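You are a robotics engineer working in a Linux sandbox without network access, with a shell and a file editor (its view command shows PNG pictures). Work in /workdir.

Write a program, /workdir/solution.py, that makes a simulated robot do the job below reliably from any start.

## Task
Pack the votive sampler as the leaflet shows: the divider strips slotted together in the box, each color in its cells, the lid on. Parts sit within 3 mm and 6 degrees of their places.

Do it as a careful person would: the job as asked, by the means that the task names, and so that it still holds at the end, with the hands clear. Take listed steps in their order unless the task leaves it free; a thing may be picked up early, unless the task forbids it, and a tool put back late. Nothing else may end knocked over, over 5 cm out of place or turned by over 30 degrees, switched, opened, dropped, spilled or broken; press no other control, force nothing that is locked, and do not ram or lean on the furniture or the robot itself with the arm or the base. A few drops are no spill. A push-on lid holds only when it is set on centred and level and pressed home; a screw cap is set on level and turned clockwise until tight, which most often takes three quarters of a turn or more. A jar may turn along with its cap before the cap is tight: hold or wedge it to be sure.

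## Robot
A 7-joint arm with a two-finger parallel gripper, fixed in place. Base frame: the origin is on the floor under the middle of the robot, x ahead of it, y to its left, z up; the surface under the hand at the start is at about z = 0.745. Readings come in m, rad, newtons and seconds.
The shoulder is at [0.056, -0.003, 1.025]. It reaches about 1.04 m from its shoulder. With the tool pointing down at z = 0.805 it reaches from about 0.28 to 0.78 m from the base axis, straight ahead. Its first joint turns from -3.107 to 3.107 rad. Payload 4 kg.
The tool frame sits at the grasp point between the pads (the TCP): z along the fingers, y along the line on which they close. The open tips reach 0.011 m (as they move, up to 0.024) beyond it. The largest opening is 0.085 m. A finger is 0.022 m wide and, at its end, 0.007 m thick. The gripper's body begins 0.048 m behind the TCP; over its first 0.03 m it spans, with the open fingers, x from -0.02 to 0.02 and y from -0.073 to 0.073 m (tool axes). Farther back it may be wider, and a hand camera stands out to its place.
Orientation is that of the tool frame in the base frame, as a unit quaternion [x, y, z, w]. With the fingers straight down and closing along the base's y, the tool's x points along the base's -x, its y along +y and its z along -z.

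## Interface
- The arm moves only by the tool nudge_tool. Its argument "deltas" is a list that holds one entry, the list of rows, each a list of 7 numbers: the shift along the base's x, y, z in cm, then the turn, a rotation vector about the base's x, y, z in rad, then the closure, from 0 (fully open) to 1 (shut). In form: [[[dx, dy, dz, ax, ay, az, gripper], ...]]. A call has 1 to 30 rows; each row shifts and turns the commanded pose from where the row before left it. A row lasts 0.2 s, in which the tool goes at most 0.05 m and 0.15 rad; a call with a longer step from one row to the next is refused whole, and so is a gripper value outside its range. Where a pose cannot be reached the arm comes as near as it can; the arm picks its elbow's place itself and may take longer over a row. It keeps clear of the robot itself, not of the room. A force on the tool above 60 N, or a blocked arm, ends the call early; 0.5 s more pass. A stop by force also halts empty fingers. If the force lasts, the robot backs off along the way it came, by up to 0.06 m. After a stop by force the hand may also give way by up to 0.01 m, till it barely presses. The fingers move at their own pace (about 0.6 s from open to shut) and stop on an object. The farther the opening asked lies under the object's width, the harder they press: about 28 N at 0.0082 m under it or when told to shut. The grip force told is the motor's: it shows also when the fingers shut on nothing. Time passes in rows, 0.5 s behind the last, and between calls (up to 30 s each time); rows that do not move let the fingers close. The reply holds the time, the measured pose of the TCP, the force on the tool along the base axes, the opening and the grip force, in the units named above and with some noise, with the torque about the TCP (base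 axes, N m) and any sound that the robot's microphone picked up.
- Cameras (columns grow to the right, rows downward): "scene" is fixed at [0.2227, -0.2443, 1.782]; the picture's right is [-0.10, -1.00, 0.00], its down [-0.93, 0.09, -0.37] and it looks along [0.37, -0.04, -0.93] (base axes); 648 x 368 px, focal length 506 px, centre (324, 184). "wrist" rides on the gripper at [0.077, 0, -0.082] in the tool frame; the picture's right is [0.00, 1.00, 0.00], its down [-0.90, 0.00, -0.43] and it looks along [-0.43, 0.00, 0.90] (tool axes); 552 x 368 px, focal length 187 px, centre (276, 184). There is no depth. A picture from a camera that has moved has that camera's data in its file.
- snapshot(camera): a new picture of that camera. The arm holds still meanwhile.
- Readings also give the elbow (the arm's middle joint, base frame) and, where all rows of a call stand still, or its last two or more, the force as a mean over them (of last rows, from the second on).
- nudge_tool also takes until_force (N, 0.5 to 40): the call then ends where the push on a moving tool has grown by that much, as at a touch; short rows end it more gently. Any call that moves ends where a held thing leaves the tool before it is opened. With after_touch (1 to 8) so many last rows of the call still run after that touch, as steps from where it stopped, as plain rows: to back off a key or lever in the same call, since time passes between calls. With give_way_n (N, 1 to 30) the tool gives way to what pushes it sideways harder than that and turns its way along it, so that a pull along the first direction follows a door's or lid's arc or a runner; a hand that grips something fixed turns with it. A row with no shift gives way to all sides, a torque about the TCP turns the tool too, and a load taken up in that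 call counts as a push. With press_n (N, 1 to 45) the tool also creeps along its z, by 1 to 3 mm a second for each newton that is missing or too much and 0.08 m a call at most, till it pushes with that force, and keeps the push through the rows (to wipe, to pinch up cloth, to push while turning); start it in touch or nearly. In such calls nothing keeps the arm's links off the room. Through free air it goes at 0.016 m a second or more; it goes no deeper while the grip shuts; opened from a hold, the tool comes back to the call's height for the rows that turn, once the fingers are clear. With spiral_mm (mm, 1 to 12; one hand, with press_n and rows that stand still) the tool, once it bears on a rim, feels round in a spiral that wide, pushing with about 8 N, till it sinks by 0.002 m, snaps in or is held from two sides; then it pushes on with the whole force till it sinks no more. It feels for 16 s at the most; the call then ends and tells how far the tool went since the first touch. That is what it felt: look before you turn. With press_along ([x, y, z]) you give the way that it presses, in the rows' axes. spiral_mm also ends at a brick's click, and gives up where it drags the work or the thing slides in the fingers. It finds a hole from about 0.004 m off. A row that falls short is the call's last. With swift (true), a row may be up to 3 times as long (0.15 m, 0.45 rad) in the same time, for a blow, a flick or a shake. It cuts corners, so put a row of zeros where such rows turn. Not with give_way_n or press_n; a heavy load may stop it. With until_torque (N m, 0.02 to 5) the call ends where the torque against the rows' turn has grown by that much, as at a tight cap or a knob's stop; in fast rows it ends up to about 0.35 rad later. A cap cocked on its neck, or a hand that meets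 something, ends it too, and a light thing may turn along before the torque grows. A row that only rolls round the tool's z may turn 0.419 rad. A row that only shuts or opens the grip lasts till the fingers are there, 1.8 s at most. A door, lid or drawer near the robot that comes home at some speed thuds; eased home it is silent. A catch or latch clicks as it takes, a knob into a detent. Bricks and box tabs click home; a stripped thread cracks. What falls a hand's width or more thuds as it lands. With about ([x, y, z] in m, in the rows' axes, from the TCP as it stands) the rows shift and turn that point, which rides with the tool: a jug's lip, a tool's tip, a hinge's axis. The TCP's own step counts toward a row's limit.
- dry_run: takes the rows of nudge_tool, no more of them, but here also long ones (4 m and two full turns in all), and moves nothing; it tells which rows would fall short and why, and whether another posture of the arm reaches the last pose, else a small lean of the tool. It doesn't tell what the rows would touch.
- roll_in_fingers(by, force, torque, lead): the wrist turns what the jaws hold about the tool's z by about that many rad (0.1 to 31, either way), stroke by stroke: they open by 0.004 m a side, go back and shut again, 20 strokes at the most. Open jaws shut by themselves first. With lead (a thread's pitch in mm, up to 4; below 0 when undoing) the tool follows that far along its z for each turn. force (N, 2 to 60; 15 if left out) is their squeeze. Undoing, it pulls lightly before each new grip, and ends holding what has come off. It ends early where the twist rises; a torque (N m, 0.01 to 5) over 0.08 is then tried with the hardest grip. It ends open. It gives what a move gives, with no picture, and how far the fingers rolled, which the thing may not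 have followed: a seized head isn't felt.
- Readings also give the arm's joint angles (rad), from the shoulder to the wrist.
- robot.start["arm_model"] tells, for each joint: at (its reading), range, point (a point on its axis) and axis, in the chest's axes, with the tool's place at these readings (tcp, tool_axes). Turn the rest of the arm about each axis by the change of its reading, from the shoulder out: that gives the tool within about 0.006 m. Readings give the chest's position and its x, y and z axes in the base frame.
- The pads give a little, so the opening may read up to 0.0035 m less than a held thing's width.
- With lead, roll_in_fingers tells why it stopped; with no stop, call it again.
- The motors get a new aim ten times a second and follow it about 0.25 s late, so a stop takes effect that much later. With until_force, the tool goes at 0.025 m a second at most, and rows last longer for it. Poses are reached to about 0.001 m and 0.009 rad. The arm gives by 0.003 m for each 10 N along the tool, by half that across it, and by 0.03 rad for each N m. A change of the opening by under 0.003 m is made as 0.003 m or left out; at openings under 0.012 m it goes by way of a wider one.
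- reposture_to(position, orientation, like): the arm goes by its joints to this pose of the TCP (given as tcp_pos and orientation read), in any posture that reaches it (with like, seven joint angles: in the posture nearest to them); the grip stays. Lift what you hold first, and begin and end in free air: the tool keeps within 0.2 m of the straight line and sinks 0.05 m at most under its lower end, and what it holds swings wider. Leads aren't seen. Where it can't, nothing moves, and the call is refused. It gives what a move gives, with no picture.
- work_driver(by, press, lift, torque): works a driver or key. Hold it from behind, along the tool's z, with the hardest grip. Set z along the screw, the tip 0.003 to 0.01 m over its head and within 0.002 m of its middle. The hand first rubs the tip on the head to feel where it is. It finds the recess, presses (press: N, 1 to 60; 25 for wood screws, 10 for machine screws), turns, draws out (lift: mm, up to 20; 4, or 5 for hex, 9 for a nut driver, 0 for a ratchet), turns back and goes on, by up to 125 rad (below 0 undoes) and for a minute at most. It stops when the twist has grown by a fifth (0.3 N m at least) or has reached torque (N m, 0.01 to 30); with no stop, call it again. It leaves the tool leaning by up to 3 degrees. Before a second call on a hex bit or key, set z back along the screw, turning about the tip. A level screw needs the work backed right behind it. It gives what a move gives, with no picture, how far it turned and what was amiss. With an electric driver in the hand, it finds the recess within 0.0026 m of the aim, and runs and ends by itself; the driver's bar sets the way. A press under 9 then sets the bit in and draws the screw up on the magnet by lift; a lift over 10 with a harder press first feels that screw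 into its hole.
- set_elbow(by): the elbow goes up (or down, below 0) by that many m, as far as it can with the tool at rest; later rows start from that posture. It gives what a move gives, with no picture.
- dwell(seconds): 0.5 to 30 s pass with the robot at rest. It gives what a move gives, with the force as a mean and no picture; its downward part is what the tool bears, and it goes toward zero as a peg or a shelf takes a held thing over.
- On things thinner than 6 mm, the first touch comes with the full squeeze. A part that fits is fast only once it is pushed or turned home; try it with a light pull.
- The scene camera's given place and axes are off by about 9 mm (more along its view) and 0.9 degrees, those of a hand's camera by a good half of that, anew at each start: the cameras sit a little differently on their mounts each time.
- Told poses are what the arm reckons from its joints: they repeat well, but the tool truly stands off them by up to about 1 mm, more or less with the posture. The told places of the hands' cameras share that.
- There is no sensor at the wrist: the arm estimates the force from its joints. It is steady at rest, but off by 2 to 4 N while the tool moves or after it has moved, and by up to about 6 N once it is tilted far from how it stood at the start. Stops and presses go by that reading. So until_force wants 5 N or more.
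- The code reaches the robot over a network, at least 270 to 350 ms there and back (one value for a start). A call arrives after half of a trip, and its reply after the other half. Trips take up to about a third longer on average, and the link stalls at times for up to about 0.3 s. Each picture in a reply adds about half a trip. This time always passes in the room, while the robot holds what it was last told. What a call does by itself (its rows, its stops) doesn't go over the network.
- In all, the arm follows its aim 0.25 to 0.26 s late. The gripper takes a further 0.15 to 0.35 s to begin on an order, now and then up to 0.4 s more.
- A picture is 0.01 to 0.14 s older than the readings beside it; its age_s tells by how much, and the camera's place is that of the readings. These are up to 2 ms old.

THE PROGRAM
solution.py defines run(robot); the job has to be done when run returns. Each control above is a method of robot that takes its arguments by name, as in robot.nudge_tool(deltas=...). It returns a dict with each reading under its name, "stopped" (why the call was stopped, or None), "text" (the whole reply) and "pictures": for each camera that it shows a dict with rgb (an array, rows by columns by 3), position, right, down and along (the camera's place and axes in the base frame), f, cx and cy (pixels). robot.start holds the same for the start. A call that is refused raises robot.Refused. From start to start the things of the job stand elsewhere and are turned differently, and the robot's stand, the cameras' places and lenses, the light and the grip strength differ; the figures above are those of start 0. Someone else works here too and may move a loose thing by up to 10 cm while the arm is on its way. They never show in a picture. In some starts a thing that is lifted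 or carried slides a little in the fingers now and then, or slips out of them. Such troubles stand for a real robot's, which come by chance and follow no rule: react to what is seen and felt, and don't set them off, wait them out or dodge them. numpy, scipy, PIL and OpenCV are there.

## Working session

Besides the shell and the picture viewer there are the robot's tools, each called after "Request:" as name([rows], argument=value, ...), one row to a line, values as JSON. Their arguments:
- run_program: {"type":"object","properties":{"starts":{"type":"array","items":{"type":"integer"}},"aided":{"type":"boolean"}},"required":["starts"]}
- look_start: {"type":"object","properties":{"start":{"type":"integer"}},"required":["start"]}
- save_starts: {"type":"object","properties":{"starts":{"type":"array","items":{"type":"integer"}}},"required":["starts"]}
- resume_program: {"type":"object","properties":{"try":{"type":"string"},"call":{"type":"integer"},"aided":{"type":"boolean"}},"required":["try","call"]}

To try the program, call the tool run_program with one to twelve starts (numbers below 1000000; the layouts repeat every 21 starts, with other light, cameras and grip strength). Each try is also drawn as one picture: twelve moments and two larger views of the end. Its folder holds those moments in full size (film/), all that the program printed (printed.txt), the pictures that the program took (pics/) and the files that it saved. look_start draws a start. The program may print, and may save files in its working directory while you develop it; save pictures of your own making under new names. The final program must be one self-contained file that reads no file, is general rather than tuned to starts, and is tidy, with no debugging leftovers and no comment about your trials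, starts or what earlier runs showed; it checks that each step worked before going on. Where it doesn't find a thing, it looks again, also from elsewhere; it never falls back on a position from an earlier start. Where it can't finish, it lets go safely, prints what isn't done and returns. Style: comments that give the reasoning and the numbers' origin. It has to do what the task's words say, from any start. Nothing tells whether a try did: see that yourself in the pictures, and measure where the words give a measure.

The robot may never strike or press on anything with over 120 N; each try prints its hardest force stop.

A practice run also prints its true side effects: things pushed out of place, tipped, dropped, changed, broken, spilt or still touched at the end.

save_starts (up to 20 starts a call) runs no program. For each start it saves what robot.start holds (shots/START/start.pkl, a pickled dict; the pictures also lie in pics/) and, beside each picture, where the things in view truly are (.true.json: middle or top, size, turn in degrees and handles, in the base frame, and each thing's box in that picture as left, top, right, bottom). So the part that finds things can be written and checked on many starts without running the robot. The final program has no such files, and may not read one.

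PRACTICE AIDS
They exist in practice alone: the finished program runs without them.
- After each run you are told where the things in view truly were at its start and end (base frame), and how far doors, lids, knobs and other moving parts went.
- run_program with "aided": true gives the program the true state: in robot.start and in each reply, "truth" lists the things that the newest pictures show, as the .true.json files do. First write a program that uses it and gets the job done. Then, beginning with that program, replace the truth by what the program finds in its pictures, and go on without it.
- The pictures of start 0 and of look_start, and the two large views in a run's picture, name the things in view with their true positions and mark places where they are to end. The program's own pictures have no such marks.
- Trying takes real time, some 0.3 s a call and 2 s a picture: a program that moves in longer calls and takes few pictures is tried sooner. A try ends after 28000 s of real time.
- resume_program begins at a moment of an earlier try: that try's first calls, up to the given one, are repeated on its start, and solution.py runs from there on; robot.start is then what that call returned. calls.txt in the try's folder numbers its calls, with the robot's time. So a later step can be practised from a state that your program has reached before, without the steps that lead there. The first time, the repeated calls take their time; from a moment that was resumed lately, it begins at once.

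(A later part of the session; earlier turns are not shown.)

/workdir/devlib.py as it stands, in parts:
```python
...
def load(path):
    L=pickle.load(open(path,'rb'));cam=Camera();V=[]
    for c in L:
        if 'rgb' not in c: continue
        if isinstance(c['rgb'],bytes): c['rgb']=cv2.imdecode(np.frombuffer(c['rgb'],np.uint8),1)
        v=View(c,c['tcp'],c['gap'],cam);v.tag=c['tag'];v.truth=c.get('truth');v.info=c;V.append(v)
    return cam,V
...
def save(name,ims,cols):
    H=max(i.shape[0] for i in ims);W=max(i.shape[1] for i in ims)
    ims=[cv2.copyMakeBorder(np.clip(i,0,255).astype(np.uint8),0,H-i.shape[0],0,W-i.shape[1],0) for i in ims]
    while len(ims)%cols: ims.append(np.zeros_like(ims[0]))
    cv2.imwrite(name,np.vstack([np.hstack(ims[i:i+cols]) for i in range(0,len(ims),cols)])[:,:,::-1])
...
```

Request:
run_program(starts=[239,240,241,242,244,245,246,248,249,250], aided=false)

```text
start 239: the program ran to its end; ended at 699 s after 410 calls; force stops 0; side effects: none; picture: runs/044_start239/film.png
truly, at the start (base frame, m): brown divider strip middle [0.615, -0.028, 0.768], turned 0.0 degrees; white divider strip middle [0.615, -0.061, 0.768], turned 0.0 degrees; brown divider strip middle [0.615, -0.094, 0.768], turned 0.0 degrees; white divider strip middle [0.615, -0.127, 0.768], turned 0.0 degrees; pink votive middle [0.547, 0.28, 0.779], turned -62.0 degrees; pink votive middle [0.726, 0.035, 0.779], turned 92.0 degrees; pink votive middle [0.392, 0.402, 0.77], turned -142.0 degrees; green votive middle [0.537, 0.44, 0.779], turned 60.0 degrees; green votive middle [0.641, 0.24, 0.779], turned 169.0 degrees; green votive middle [0.659, 0.467, 0.779], turned -14.0 degrees; purple votive middle [0.586, 0.367, 0.779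], turned 106.0 degrees; purple votive middle [0.718, 0.132, 0.779], turned -170.0 degrees; purple votive middle [0.69, 0.3, 0.779], turned -90.0 degrees; window lid middle [0.613, -0.336, 0.794], turned 126.0 degrees
truly, at the end (base frame, m): brown divider strip middle [0.604, 0.09, 0.772], turned 90.0 degrees; white divider strip middle [0.579, 0.115, 0.772], turned 0.0 degrees; brown divider strip middle [0.554, 0.09, 0.772], turned 90.0 degrees; white divider strip middle [0.579, 0.066, 0.772], turned 0.0 degrees; pink votive middle [0.58, 0.091, 0.783], turned -54.0 degrees; pink votive middle [0.63, 0.14, 0.783], turned 128.0 degrees; pink votive middle [0.53, 0.041, 0.783], turned -151.0 degrees; green votive middle [0.58, 0.042, 0.783], turned 63.0 degrees; green votive middle [0.53, 0.141, 0.783], turned -174.0 degrees; green votive middle [0.63, 0.09, 0.783], turned -7.0 degrees; purple votive middle [0.53, 0.091, 0.783], turned 110.0 degrees; purple votive middle [0.58, 0.141, 0.783], turned -143.0 degrees; purple votive middle [0.63, 0.04, 0.783], turned -71.0 degrees; window lid middle [0.579, 0.09, 0.798], turned 180.0 degrees; sampler box middle [0.579, 0.09, 0.771], turned -90.0 degrees; sampler packing board middle [0.625, 0.09, 0.754], turned -90.0 degrees
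The sampler is packed.

start 240: the program ran to its end; ended at 983 s after 582 calls; force stops 0; side effects: none; picture: runs/044_start240/film.png
truly, at the start (base frame, m): brown divider strip middle [0.615, -0.228, 0.768], turned 0.0 degrees; white divider strip middle [0.615, -0.261, 0.768], turned 0.0 degrees; brown divider strip middle [0.615, -0.294, 0.768], turned 0.0 degrees; white divider strip middle [0.615, -0.327, 0.768], turned 0.0 degrees; pink votive middle [0.5, 0.076, 0.779], turned 23.0 degrees; pink votive middle [0.736, -0.031, 0.779], turned -39.0 degrees; pink votive middle [0.629, 0.268, 0.779], turned -45.0 degrees; green votive middle [0.434, 0.186, 0.765], turned -87.0 degrees; green votive middle [0.702, -0.164, 0.779], turned -102.0 degrees; green votive middle [0.81, 0.18, 0.765], turned 90.0 degrees; purple votive middle [0.411, -0.104, 0.77], turned -145.0 degrees; purple votive middle [0.713, 0.109, 0.779], turned 80.0 degrees; purple votive middle [0.623, 0.104, 0.779], turned 3.0 degrees; window lid middle [0.582, -0.503, 0.794], turned -5.0 degrees; sampler box middle [0.58, -0.11, 0.771], turned -90.0 degrees
truly, at the end (base frame, m): brown divider strip middle [0.605, -0.11, 0.772], turned 90.0 degrees; white divider strip middle [0.58, -0.085, 0.772], turned 0.0 degrees; brown divider strip middle [0.555, -0.11, 0.772], turned 90.0 degrees; white divider strip middle [0.579, -0.135, 0.772], turned 0.0 degrees; pink votive middle [0.53, -0.16, 0.783], turned -37.0 degrees; pink votive middle [0.631, -0.061, 0.783], turned -75.0 degrees; pink votive middle [0.581, -0.111, 0.783], turned -116.0 degrees; green votive middle [0.531, -0.061, 0.783], turned 25.0 degrees; green votive middle [0.63, -0.111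, 0.783], turned -132.0 degrees; green votive middle [0.58, -0.162, 0.783], turned 72.0 degrees; purple votive middle [0.53, -0.111, 0.783], turned -174.0 degrees; purple votive middle [0.63, -0.161, 0.783], turned 24.0 degrees; purple votive middle [0.582, -0.061, 0.783], turned -48.0 degrees; window lid middle [0.58, -0.111, 0.798], turned 0.0 degrees; sampler box middle [0.58, -0.11, 0.771], turned -90.0 degrees; sampler packing board middle [0.625, -0.11, 0.754], turned -90.0 degrees
The sampler is packed.

start 241: the program ran to its end; ended at 844 s after 460 calls; force stops 0; side effects: none; picture: runs/044_start241/film.png
truly, at the start (base frame, m): brown divider strip middle [0.665, -0.278, 0.768], turned 0.0 degrees; white divider strip middle [0.665, -0.311, 0.768], turned 0.0 degrees; brown divider strip middle [0.665, -0.344, 0.768], turned 0.0 degrees; white divider strip middle [0.665, -0.377, 0.768], turned 0.0 degrees; pink votive middle [0.405, -0.021, 0.77], turned -98.0 degrees; pink votive middle [0.753, -0.181, 0.779], turned -38.0 degrees; pink votive middle [0.487, 0.116, 0.765], turned 97.0 degrees; green votive middle [0.597, 0.017, 0.779], turned -176.0 degrees; green votive middle [0.788, -0.079, 0.779], turned -172.0 degrees; green votive middle [0.735, 0.224, 0.779], turned -100.0 degrees; purple votive middle [0.661, 0.178, 0.779], turned -129.0 degrees; purple votive middle [0.671, 0.017, 0.779], turned -138.0 degrees; purple votive middle [0.74, 0.05, 0.779], turned -90.0 degrees; window lid middle [0.612, -0.531, 0.794], turned 79.0 degrees
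truly, at the end (base frame, m): brown divider strip middle [0.657, -0.16, 0.772], turned 90.0 degrees; white divider strip middle [0.632, -0.135, 0.772], turned 0.0 degrees; brown divider strip middle [0.607, -0.16, 0.772], turned 90.0 degrees; white divider strip middle [0.632, -0.185, 0.772], turned 0.0 degrees; pink votive middle [0.632, -0.161, 0.783], turned -142.0 degrees; pink votive middle [0.683, -0.11, 0.783], turned -64.0 degrees; pink votive middle [0.583, -0.21, 0.783], turned -73.0 degrees; green votive middle [0.582, -0.111, 0.783], turned 144.0 degrees; green votive middle [0.683, -0.16, 0.783], turned 149.0 degrees; green votive middle [0.633, -0.211, 0.783], turned -163.0 degrees; purple votive middle [0.632, -0.111, 0.783], turned 175.0 degrees; purple votive middle [0.584, -0.161, 0.783], turned 177.0 degrees; purple votive middle [0.682, -0.21, 0.783], turned -141.0 degrees; window lid middle [0.632, -0.16, 0.798], turned 90.0 degrees; sampler box middle [0.632, -0.16, 0.771], turned -90.0 degrees; sampler packing board middle [0.675, -0.16, 0.754], turned -90.0 degrees
The sampler is packed.

start 242: the program ran to its end; ended at 774 s after 438 calls; force stops 0; side effects: none; picture: runs/044_start242/film.png
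truly, at the start (base frame, m): brown divider strip middle [0.615, -0.228, 0.768], turned 0.0 degrees; white divider strip middle [0.615, -0.261, 0.768], turned 0.0 degrees; brown divider strip middle [0.615, -0.294, 0.768], turned 0.0 degrees; white divider strip middle [0.615, -0.327, 0.768], turned 0.0 degrees; pink votive middle [0.492, 0.022, 0.779], turned 145.0 degrees; pink votive middle [0.588, 0.113, 0.779], turned -173.0 degrees; pink votive middle [0.589, 0.232, 0.779], turned -65.0 degrees; green votive middle [0.44, 0.102, 0.77], turned 100.0 degrees; green votive middle [0.728, -0.046, 0.779], turned 21.0 degrees; green votive middle [0.748, 0.205, 0.779], turned -5.0 degrees; purple votive middle [0.516, 0.237, 0.779], turned -83.0 degrees; purple votive middle [0.74, 0.027, 0.779], turned 43.0 degrees; purple votive middle [0.666, 0.086, 0.779], turned -66.0 degrees; window lid middle [0.547, -0.506, 0.792], turned 28.0 degrees; sampler box middle [0.58, -0.11, 0.771], turned -90.0 degrees; sampler packing board middle [0.625, -0.11, 0.754], turned -90.0 degrees
truly, at the end (base frame, m): brown divider strip middle [0.605, -0.11, 0.772], turned 90.0 degrees; white divider strip middle [0.58, -0.085, 0.772], turned 0.0 degrees; brown divider strip middle [0.555, -0.11, 0.772], turned 90.0 degrees; white divider strip middle [0.58, -0.135, 0.772], turned 0.0 degrees; pink votive middle [0.532, -0.161, 0.783], turned 97.0 degrees; pink votive middle [0.581, -0.111, 0.783], turned 126.0 degrees; pink votive middle [0.631, -0.06, 0.783], turned -128.0 degrees; green votive middle [0.532, -0.06, 0.783], turned 45.0 degrees; green votive middle [0.581, -0.161, 0.783], turned -18.0 degrees; green votive middle [0.63, -0.111, 0.783], turned -66.0 degrees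; purple votive middle [0.531, -0.111, 0.783], turned -155.0 degrees; purple votive middle [0.631, -0.16, 0.783], turned -3.0 degrees; purple votive middle [0.581, -0.061, 0.783], turned -118.0 degrees; window lid middle [0.58, -0.11, 0.798], turned 90.0 degrees; sampler box middle [0.581, -0.11, 0.771], turned -90.0 degrees; sampler packing board middle [0.625, -0.11, 0.754], turned -90.0 degrees
The sampler is packed.

start 244: the program ran to its end; ended at 888 s after 508 calls; force stops 0; side effects: none; picture: runs/044_start244/film.png
truly, at the start (base frame, m): brown divider strip middle [0.665, -0.278, 0.768], turned 0.0 degrees; white divider strip middle [0.665, -0.311, 0.768], turned 0.0 degrees; brown divider strip middle [0.665, -0.344, 0.768], turned 0.0 degrees; white divider strip middle [0.665, -0.377, 0.768], turned 0.0 degrees; pink votive middle [0.661, 0.123, 0.779], turned -54.0 degrees; pink votive middle [0.665, 0.05, 0.779], turned -90.0 degrees; pink votive middle [0.438, 0.163, 0.77], turned -141.0 degrees; green votive middle [0.479, 0.05, 0.765], turned 82.0 degrees; green votive middle [0.787, -0.085, 0.779], turned -90.0 degrees; green votive middle [0.702, 0.219, 0.779], turned 105.0 degrees; purple votive middle [0.47, -0.156, 0.77], turned 12.0 degrees; purple votive middle [0.789, -0.176, 0.779], turned 132.0 degrees; purple votive middle [0.791, 0.035, 0.779], turned 103.0 degrees; window lid middle [0.637, -0.579, 0.794], turned 45.0 degrees; sampler box middle [0.63, -0.16, 0.771], turned -90.0 degrees; sampler packing board middle [0.675, -0.16, 0.754], turned -90.0 degrees
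truly, at the end (base frame, m): brown divider strip middle [0.655, -0.161, 0.772], turned 90.0 degrees; white divider strip middle [0.631, -0.135, 0.772], turned 0.0 degrees; brown divider strip middle [0.605, -0.16, 0.772], turned 90.0 degrees; white divider strip middle [0.63, -0.186, 0.772], turned 0.0 degrees; pink votive middle [0.682, -0.111, 0.783], turned -103.0 degrees; pink votive middle [0.632, -0.16, 0.783], turned -141.0 degrees; pink votive middle [0.581, -0.211, 0.783], turned 150.0 degrees; green votive middle [0.581, -0.11, 0.783], turned 150.0 degrees; green votive middle [0.68, -0.16, 0.783], turned -133.0 degrees; green votive middle [0.63, -0.211, 0.783], turned 39.0 degrees; purple votive middle [0.581, -0.161, 0.783], turned -13.0 degrees; purple votive middle [0.681, -0.211, 0.783], turned 100.0 degrees; purple votive middle [0.631, -0.111, 0.783], turned 61.0 degrees; window lid middle [0.63, -0.16, 0.798], turned 90.0 degrees; sampler box middle [0.63, -0.16, 0.771], turned -90.0 degrees; sampler packing board middle [0.675, -0.16, 0.754], turned -90.0 degrees
The sampler is packed.

start 245: the program ran to its end; ended at 883 s after 517 calls; force stops 0; side effects: none; picture: runs/044_start245/film.png
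truly, at the start (base frame, m): brown divider strip middle [0.615, -0.228, 0.768], turned 0.0 degrees; white divider strip middle [0.615, -0.261, 0.768], turned 0.0 degrees; brown divider strip middle [0.615, -0.294, 0.768], turned 0.0 degrees; white divider strip middle [0.615, -0.327, 0.768], turned 0.0 degrees; pink votive middle [0.46, 0.066, 0.77], turned 4.0 degrees; pink votive middle [0.725, -0.058, 0.779], turned 60.0 degrees; pink votive middle [0.607, 0.148, 0.779], turned 120.0 degrees; green votive middle [0.53, 0.147, 0.779], turned 131.0 degrees; green votive middle [0.69, 0.025, 0.779], turned -90.0 degrees; green votive middle [0.818, 0.21, 0.765], turned -82.0 degrees; purple votive middle [0.613, 0.255, 0.779], turned 126.0 degrees; purple votive middle [0.622, 0.043, 0.779], turned -180.0 degrees; purple votive middle [0.69, 0.1, 0.779], turned -90.0 degrees; window lid middle [0.591, -0.485, 0.794], turned 174.0 degrees; sampler box middle [0.58, -0.11, 0.771], turned -90.0 degrees; sampler packing board middle [0.625, -0.11, 0.754], turned -90.0 degrees
truly, at the end (base frame, m): brown divider strip middle [0.605, -0.11, 0.772], turned 90.0 degrees; white divider strip middle [0.58, -0.084, 0.772], turned 0.0 degrees; brown divider strip middle [0.555, -0.11, 0.772], turned 90.0 degrees; white divider strip middle [0.58, -0.135, 0.772], turned 0.0 degrees; pink votive middle [0.53, -0.16, 0.783], turned -52.0 degrees; pink votive middle [0.63, -0.06, 0.783], turned 25.0 degrees; pink votive middle [0.581, -0.11, 0.783], turned 59.0 degrees; green votive middle [0.58, -0.16, 0.783], turned 71.0 degrees; green votive middle [0.631, -0.111, 0.783], turned -148.0 degrees; green votive middle [0.531, -0.061, 0.783], turned -66.0 degrees; purple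 votive middle [0.581, -0.061, 0.783], turned 61.0 degrees; purple votive middle [0.531, -0.11, 0.783], turned 129.0 degrees; purple votive middle [0.63, -0.16, 0.783], turned -144.0 degrees; window lid middle [0.581, -0.11, 0.798], turned -180.0 degrees; sampler box middle [0.58, -0.11, 0.771], turned -90.0 degrees; sampler packing board middle [0.625, -0.11, 0.754], turned -90.0 degrees
The sampler is packed.

start 246: the program ran to its end; ended at 958 s after 535 calls; force stops 0; side effects: none; picture: runs/044_start246/film.png
truly, at the start (base frame, m): brown divider strip middle [0.665, -0.228, 0.768], turned 0.0 degrees; white divider strip middle [0.665, -0.261, 0.768], turned 0.0 degrees; brown divider strip middle [0.665, -0.294, 0.768], turned 0.0 degrees; white divider strip middle [0.665, -0.327, 0.768], turned 0.0 degrees; pink votive middle [0.656, 0.238, 0.779], turned -137.0 degrees; pink votive middle [0.637, 0.082, 0.779], turned 4.0 degrees; pink votive middle [0.572, 0.273, 0.779], turned -98.0 degrees; green votive middle [0.559, 0.089, 0.779], turned 48.0 degrees; green votive middle [0.78, -0.14, 0.779], turned 115.0 degrees; green votive middle [0.773, 0.181, 0.779], turned -91.0 degrees; purple votive middle [0.368, 0.143, 0.77], turned -33.0 degrees; purple votive middle [0.665, 0.025, 0.779], turned -90.0 degrees; purple votive middle [0.74, 0.1, 0.779], turned -90.0 degrees; window lid middle [0.624, -0.527, 0.794], turned -111.0 degrees; sampler box middle [0.63, -0.11, 0.771], turned -90.0 degrees; sampler packing board middle [0.675, -0.11, 0.754], turned -90.0 degrees
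truly, at the end (base frame, m): brown divider strip middle [0.655, -0.109, 0.772], turned 90.0 degrees; white divider strip middle [0.63, -0.085, 0.772], turned 0.0 degrees; brown divider strip middle [0.605, -0.11, 0.772], turned 90.0 degrees; white divider strip middle [0.63, -0.134, 0.772], turned 1.0 degrees; pink votive middle [0.681, -0.06, 0.783], turned 163.0 degrees; pink votive middle [0.63, -0.11, 0.783], turned -54.0 degrees; pink votive middle [0.581, -0.16, 0.783], turned -171.0 degrees; green votive middle [0.63, -0.161, 0.783], turned -6.0 degrees; green votive middle [0.681, -0.11, 0.783], turned 81.0 degrees; green votive middle [0.581, -0.061, 0.783], turned -156.0 degrees; purple votive middle [0.58, -0.11, 0.783], turned -106.0 degrees; purple votive middle [0.63, -0.06, 0.783], turned -119.0 degrees; purple votive middle [0.68, -0.16, 0.783], turned -144.0 degrees; window lid middle [0.631, -0.11, 0.798], turned -90.0 degrees; sampler box middle [0.63, -0.11, 0.771], turned -90.0 degrees; sampler packing board middle [0.675, -0.11, 0.754], turned -90.0 degrees
The sampler is packed.

start 248: the program ran to its end; ended at 806 s after 438 calls; force stops 0; side effects: none; picture: runs/044_start248/film.png
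truly, at the start (base frame, m): brown divider strip middle [0.615, -0.278, 0.768], turned 0.0 degrees; white divider strip middle [0.615, -0.311, 0.768], turned 0.0 degrees; brown divider strip middle [0.615, -0.344, 0.768], turned 0.0 degrees; white divider strip middle [0.615, -0.377, 0.768], turned 0.0 degrees; pink votive middle [0.442, 0.088, 0.77], turned 91.0 degrees; pink votive middle [0.665, 0.035, 0.779], turned -95.0 degrees; pink votive middle [0.569, 0.138, 0.779], turned 53.0 degrees; green votive middle [0.648, 0.098, 0.779], turned -79.0 degrees; green votive middle [0.714, -0.145, 0.779], turned 2.0 degrees; green votive middle [0.701, 0.175, 0.779], turned 117.0 degrees; purple votive middle [0.344, 0.051, 0.77], turned 127.0 degrees; purple votive middle [0.615, -0.025, 0.779], turned -90.0 degrees; purple votive middle [0.729, 0.037, 0.779], turned -169.0 degrees; window lid middle [0.606, -0.559, 0.794], turned -101.0 degrees
truly, at the end (base frame, m): brown divider strip middle [0.605, -0.16, 0.772], turned 90.0 degrees; white divider strip middle [0.58, -0.135, 0.772], turned 0.0 degrees; brown divider strip middle [0.555, -0.16, 0.772], turned 90.0 degrees; white divider strip middle [0.581, -0.186, 0.772], turned 0.0 degrees; pink votive middle [0.532, -0.211, 0.783], turned 34.0 degrees; pink votive middle [0.631, -0.11, 0.783], turned -153.0 degrees; pink votive middle [0.581, -0.16, 0.783], turned -7.0 degrees; green votive middle [0.532, -0.11, 0.783], turned -127.0 degrees; green votive middle [0.632, -0.16, 0.783], turned -31.0 degrees; green votive middle [0.581, -0.21, 0.783], turned 57.0 degrees; purple votive middle [0.532, -0.162, 0.783], turned -35.0 degrees; purple votive middle [0.581, -0.11, 0.783], turned -126.0 degrees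; purple votive middle [0.631, -0.209, 0.783], turned 144.0 degrees; window lid middle [0.581, -0.161, 0.798], turned -90.0 degrees; sampler box middle [0.581, -0.16, 0.771], turned -90.0 degrees; sampler packing board middle [0.625, -0.16, 0.754], turned -90.0 degrees
The sampler is packed.

start 249: the program ran to its end; ended at 683 s after 400 calls; force stops 0; side effects: none; picture: runs/044_start249/film.png
truly, at the start (base frame, m): brown divider strip middle [0.665, -0.178, 0.768], turned 0.0 degrees; white divider strip middle [0.665, -0.211, 0.768], turned 0.0 degrees; brown divider strip middle [0.665, -0.244, 0.768], turned 0.0 degrees; white divider strip middle [0.665, -0.277, 0.768], turned 0.0 degrees; pink votive middle [0.697, 0.202, 0.779], turned 69.0 degrees; pink votive middle [0.759, 0.055, 0.779], turned 57.0 degrees; pink votive middle [0.662, 0.314, 0.779], turned 123.0 degrees; green votive middle [0.447, 0.036, 0.77], turned -102.0 degrees; green votive middle [0.789, -0.147, 0.779], turned 132.0 degrees; green votive middle [0.814, 0.207, 0.779], turned 103.0 degrees; purple votive middle [0.559, 0.276, 0.779], turned -43.0 degrees; purple votive middle [0.778, -0.06, 0.779], turned 16.0 degrees; purple votive middle [0.672, 0.086, 0.779], turned -179.0 degrees; window lid middle [0.686, -0.459, 0.794], turned -142.0 degrees; sampler box middle [0.63, -0.06, 0.771], turned -90.0 degrees
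truly, at the end (base frame, m): brown divider strip middle [0.656, -0.06, 0.772], turned 90.0 degrees; white divider strip middle [0.631, -0.034, 0.772], turned 0.0 degrees; brown divider strip middle [0.606, -0.06, 0.772], turned 90.0 degrees; white divider strip middle [0.631, -0.085, 0.772], turned 0.0 degrees; pink votive middle [0.581, -0.11, 0.783], turned 6.0 degrees; pink votive middle [0.681, -0.01, 0.783], turned 13.0 degrees; pink votive middle [0.632, -0.061, 0.783], turned 52.0 degrees; green votive middle [0.581, -0.01, 0.783], turned -146.0 degrees; green votive middle [0.632, -0.109, 0.783], turned -172.0 degrees; green votive middle [0.68, -0.06, 0.783], turned 43.0 degrees; purple votive middle [0.581, -0.061, 0.783], turned -118.0 degrees; purple votive middle [0.682, -0.11, 0.783], turned -23.0 degrees; purple votive middle [0.631, -0.01, 0.783], turned 133.0 degrees; window lid middle [0.632, -0.059, 0.798], turned -90.0 degrees; sampler box middle [0.631, -0.06, 0.771], turned -90.0 degrees; sampler packing board middle [0.675, -0.06, 0.754], turned -90.0 degrees
The sampler is packed.

start 250: the program ran to its end; ended at 764 s after 419 calls; force stops 0; side effects: none; picture: runs/044_start250/film.png
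truly, at the start (base frame, m): brown divider strip middle [0.665, -0.278, 0.768], turned 0.0 degrees; white divider strip middle [0.665, -0.311, 0.768], turned 0.0 degrees; brown divider strip middle [0.665, -0.344, 0.768], turned 0.0 degrees; white divider strip middle [0.665, -0.377, 0.768], turned 0.0 degrees; pink votive middle [0.469, 0.067, 0.77], turned -32.0 degrees; pink votive middle [0.676, 0.058, 0.779], turned 42.0 degrees; pink votive middle [0.676, 0.202, 0.779], turned 140.0 degrees; green votive middle [0.563, 0.029, 0.779], turned -31.0 degrees; green votive middle [0.786, -0.057, 0.779], turned -60.0 degrees; green votive middle [0.762, 0.141, 0.779], turned -117.0 degrees; purple votive middle [0.599, 0.168, 0.779], turned -1.0 degrees; purple votive middle [0.665, -0.025, 0.779], turned -90.0 degrees; purple votive middle [0.794, 0.064, 0.779], turned -102.0 degrees; window lid middle [0.686, -0.537, 0.794], turned -150.0 degrees; sampler box middle [0.63, -0.16, 0.771], turned -90.0 degrees; sampler packing board middle [0.675, -0.16, 0.754], turned -90.0 degrees
truly, at the end (base frame, m): brown divider strip middle [0.655, -0.159, 0.772], turned 90.0 degrees; white divider strip middle [0.63, -0.134, 0.772], turned 0.0 degrees; brown divider strip middle [0.605, -0.159, 0.772], turned 90.0 degrees; white divider strip middle [0.63, -0.184, 0.772], turned 0.0 degrees; pink votive middle [0.581, -0.21, 0.783], turned -87.0 degrees; pink votive middle [0.63, -0.161, 0.783], turned -8.0 degrees; pink votive middle [0.681, -0.11, 0.783], turned 80.0 degrees; green votive middle [0.58, -0.111, 0.783], turned -73.0 degrees; green votive middle [0.631, -0.211, 0.783], turned -105.0 degrees; green votive middle [0.68, -0.159, 0.783], turned -174.0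 degrees; purple votive middle [0.58, -0.16, 0.783], turned -63.0 degrees; purple votive middle [0.63, -0.11, 0.783], turned -126.0 degrees; purple votive middle [0.681, -0.21, 0.783], turned -152.0 degrees; window lid middle [0.631, -0.16, 0.798], turned -90.0 degrees; sampler box middle [0.63, -0.16, 0.771], turned -90.0 degrees; sampler packing board middle [0.675, -0.16, 0.754], turned -90.0 degrees
The sampler is packed.
```

```bash
cd /workdir; cmp solution.py runs/044_start250/solution.py && echo "solution.py is the tested file"; grep -n -i -E "truth|pickle|open\(|dev\b|debug|trial|_w\(" solution.py; python - <<'E'
import glob,json,re,os
for d in sorted(glob.glob('runs/044_*')):
    P=sorted(glob.glob(d+'/pics/*_wrist.json'));J=[json.load(open(p)) for p in P]
    pos=[j.get('position') or j.get('pos') for j in J]
    hi=[i for i,p in enumerate(pos) if p and p[2]>1.05 and i>12]
    starts=[i for i in hi if i-1 not in hi]
    print(d[-3:],len(P),'re-surveys at',[(os.path.basename(P[i-1])[:3],os.path.basename(P[i])[:3]) for i in starts])
print(J[5].keys(),[round(p[2],3) for p in pos[1:16]])
E
```

```text
solution.py is the tested file
239 81 re-surveys at [('153', '160')]
240 111 re-surveys at [('088', '105')]
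241 90 re-surveys at [('049', '053')]
242 84 re-surveys at [('286', '298')]
244 96 re-surveys at [('126', '141')]
245 100 re-surveys at [('191', '202'), ('367', '382')]
246 107 re-surveys at [('046', '050'), ('208', '221'), ('388', '402'), ('418', '430')]
248 87 re-surveys at [('045', '049'), ('309', '318')]
249 77 re-surveys at []
250 85 re-surveys at [('191', '198')]
dict_keys(['position', 'right', 'down', 'along', 'f', 'cx', 'cy', 'age_s']) [1.125, 1.084, 1.084, 1.085, 0.939, 0.938, 0.939, 0.94, 0.939, 0.939, 0.95, 0.932, 0.875, 0.935, 0.951]
```

View /workdir/runs/044_start240/film.png

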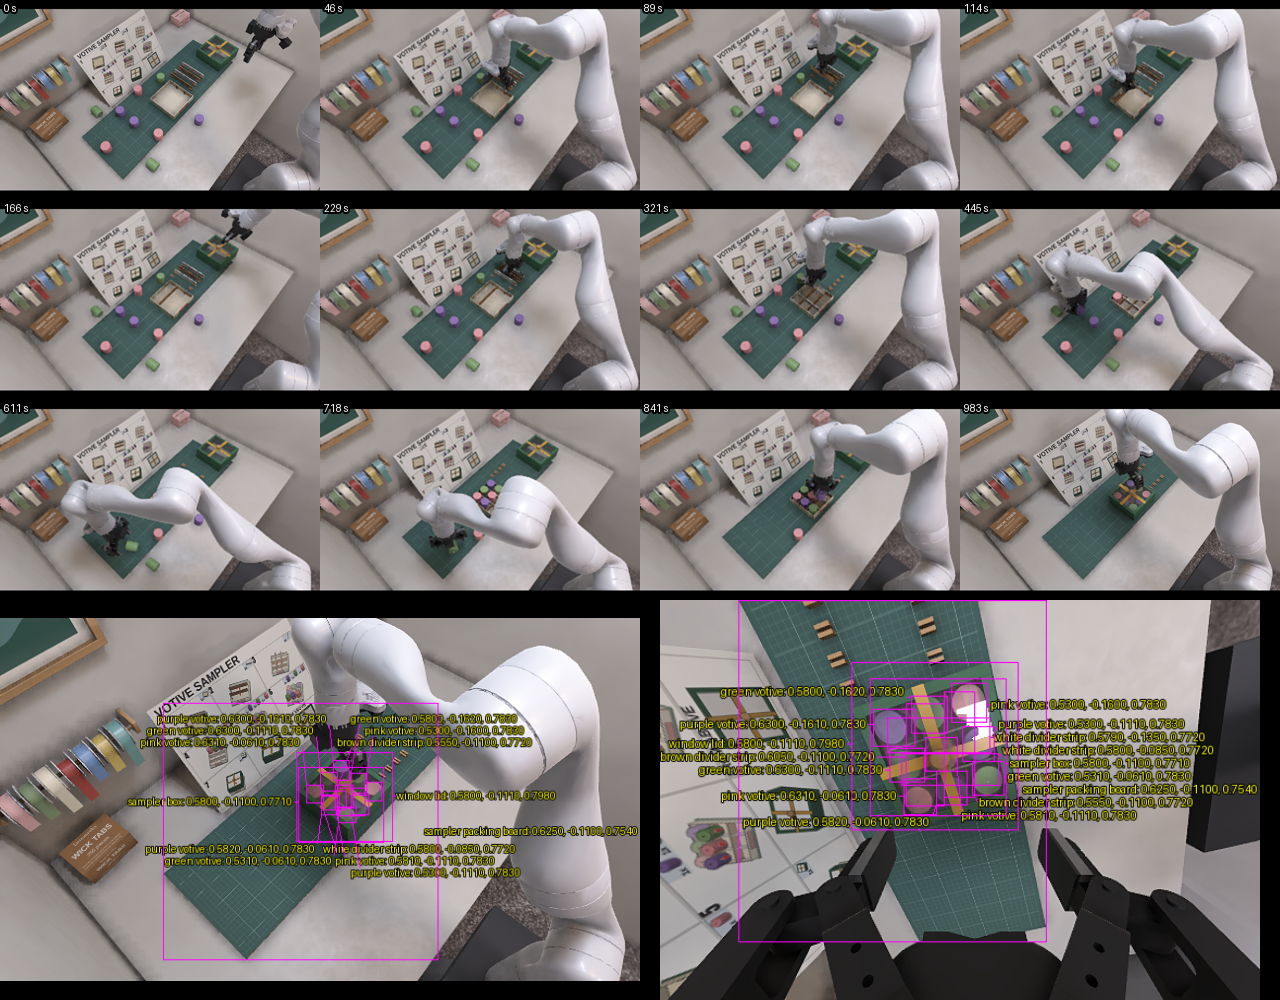

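```bash
cd /workdir; cmp solution.py final_v10.py && echo same; wc -l solution.py; for s in 239 240 241 242 244 245 246 248 249 250; do echo "== $s"; cat runs/044_start$s/printed.txt | head -20; done; ls runs/044_start240; sed -n 1,5p runs/044_start240/calls.txt
```

```text
same
1927 solution.py
== 239
The sampler is packed.
== 240
The sampler is packed.
== 241
The sampler is packed.
== 242
The sampler is packed.
== 244
The sampler is packed.
== 245
The sampler is packed.
== 246
The sampler is packed.
== 248
The sampler is packed.
== 249
The sampler is packed.
== 250
The sampler is packed.
calls.txt
film
film.png
pics
printed.txt
solution.py
1 8.4 s reposture_to
2 10.4 s nudge_tool
3 11.4 s nudge_tool
4 11.8 s snapshot
5 16.4 s nudge_tool
```

```bash
cd /workdir; for s in 239 240 241 242 244 245 246 248 249 250; do echo "== $s"; grep -n -i -E "left|slip|thud|drop|stopped|sound" runs/044_start$s/calls.txt | cut -c1-220 | head -12; done
```

```text
== 239
== 240
== 241
== 242
== 244
== 245
== 246
== 248
== 249
== 250
```

```bash
cd /workdir; ls runs/044_start240/pics | head -60; cat > mont_end.py <<'E'
import glob,os,re
from PIL import Image, ImageDraw
ev=[(239,153,160),(240,88,105),(241,49,53),(242,286,298),(244,126,141),(245,191,202),(245,367,382),(246,46,50),(246,208,221),(246,388,402),(246,418,430),(248,45,49),(248,309,318),(250,191,198)]
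def pics(s):
    out=[]
    for f in sorted(glob.glob(f'runs/044_start{s}/pics/*.png')+glob.glob(f'runs/044_start{s}/pics/*.jpg')):
        m=re.match(r'(\d+)_(\w+)',os.path.basename(f))
        if m: out.append((int(m.group(1)),m.group(2),f))
    return out
for part in range(0,len(ev),4):
    sub=ev[part:part+4]
    im=Image.new('RGB',(552*3,368*len(sub)))
    d=ImageDraw.Draw(im)
    for r,(s,a,b) in enumerate(sub):
        P=[p for p in pics(s) if p[1]=='wrist']
        i=[k for k,p in enumerate(P) if p[0]==a][0]
        j=[k for k,p in enumerate(P) if p[0]==b][0]
        for c,k in enumerate((i-1,i,j)):
            im.paste(Image.open(P[k][2]).convert('RGB').resize((552,368)),(552*c,368*r))
            d.text((552*c+4,368*r+4),f'{s} #{P[k][0]}',fill=(255,255,0))
    im.save(f'endmont_{part//4}.png')
E
python3 mont_end.py; ls endmont_*
```

```text
000_scene.json
000_scene.png
000_wrist.json
000_wrist.png
005_wrist.json
005_wrist.png
009_wrist.json
009_wrist.png
011_wrist.json
011_wrist.png
014_wrist.json
014_wrist.png
019_wrist.json
019_wrist.png
022_wrist.json
022_wrist.png
025_wrist.json
025_wrist.png
028_wrist.json
028_wrist.png
032_wrist.json
032_wrist.png
035_wrist.json
035_wrist.png
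041_wrist.json
041_wrist.png
057_wrist.json
057_wrist.png
061_wrist.json
061_wrist.png
073_wrist.json
073_wrist.png
083_wrist.json
083_wrist.png
088_wrist.json
088_wrist.png
105_wrist.json
105_wrist.png
111_wrist.json
111_wrist.png
113_wrist.json
113_wrist.png
119_wrist.json
119_wrist.png
125_wrist.json
125_wrist.png
131_wrist.json
131_wrist.png
136_wrist.json
136_wrist.png
142_wrist.json
142_wrist.png
146_wrist.json
146_wrist.png
159_wrist.json
159_wrist.png
169_wrist.json
169_wrist.png
174_wrist.json
174_wrist.png
endmont_0.png
endmont_1.png
endmont_2.png
endmont_3.png
```

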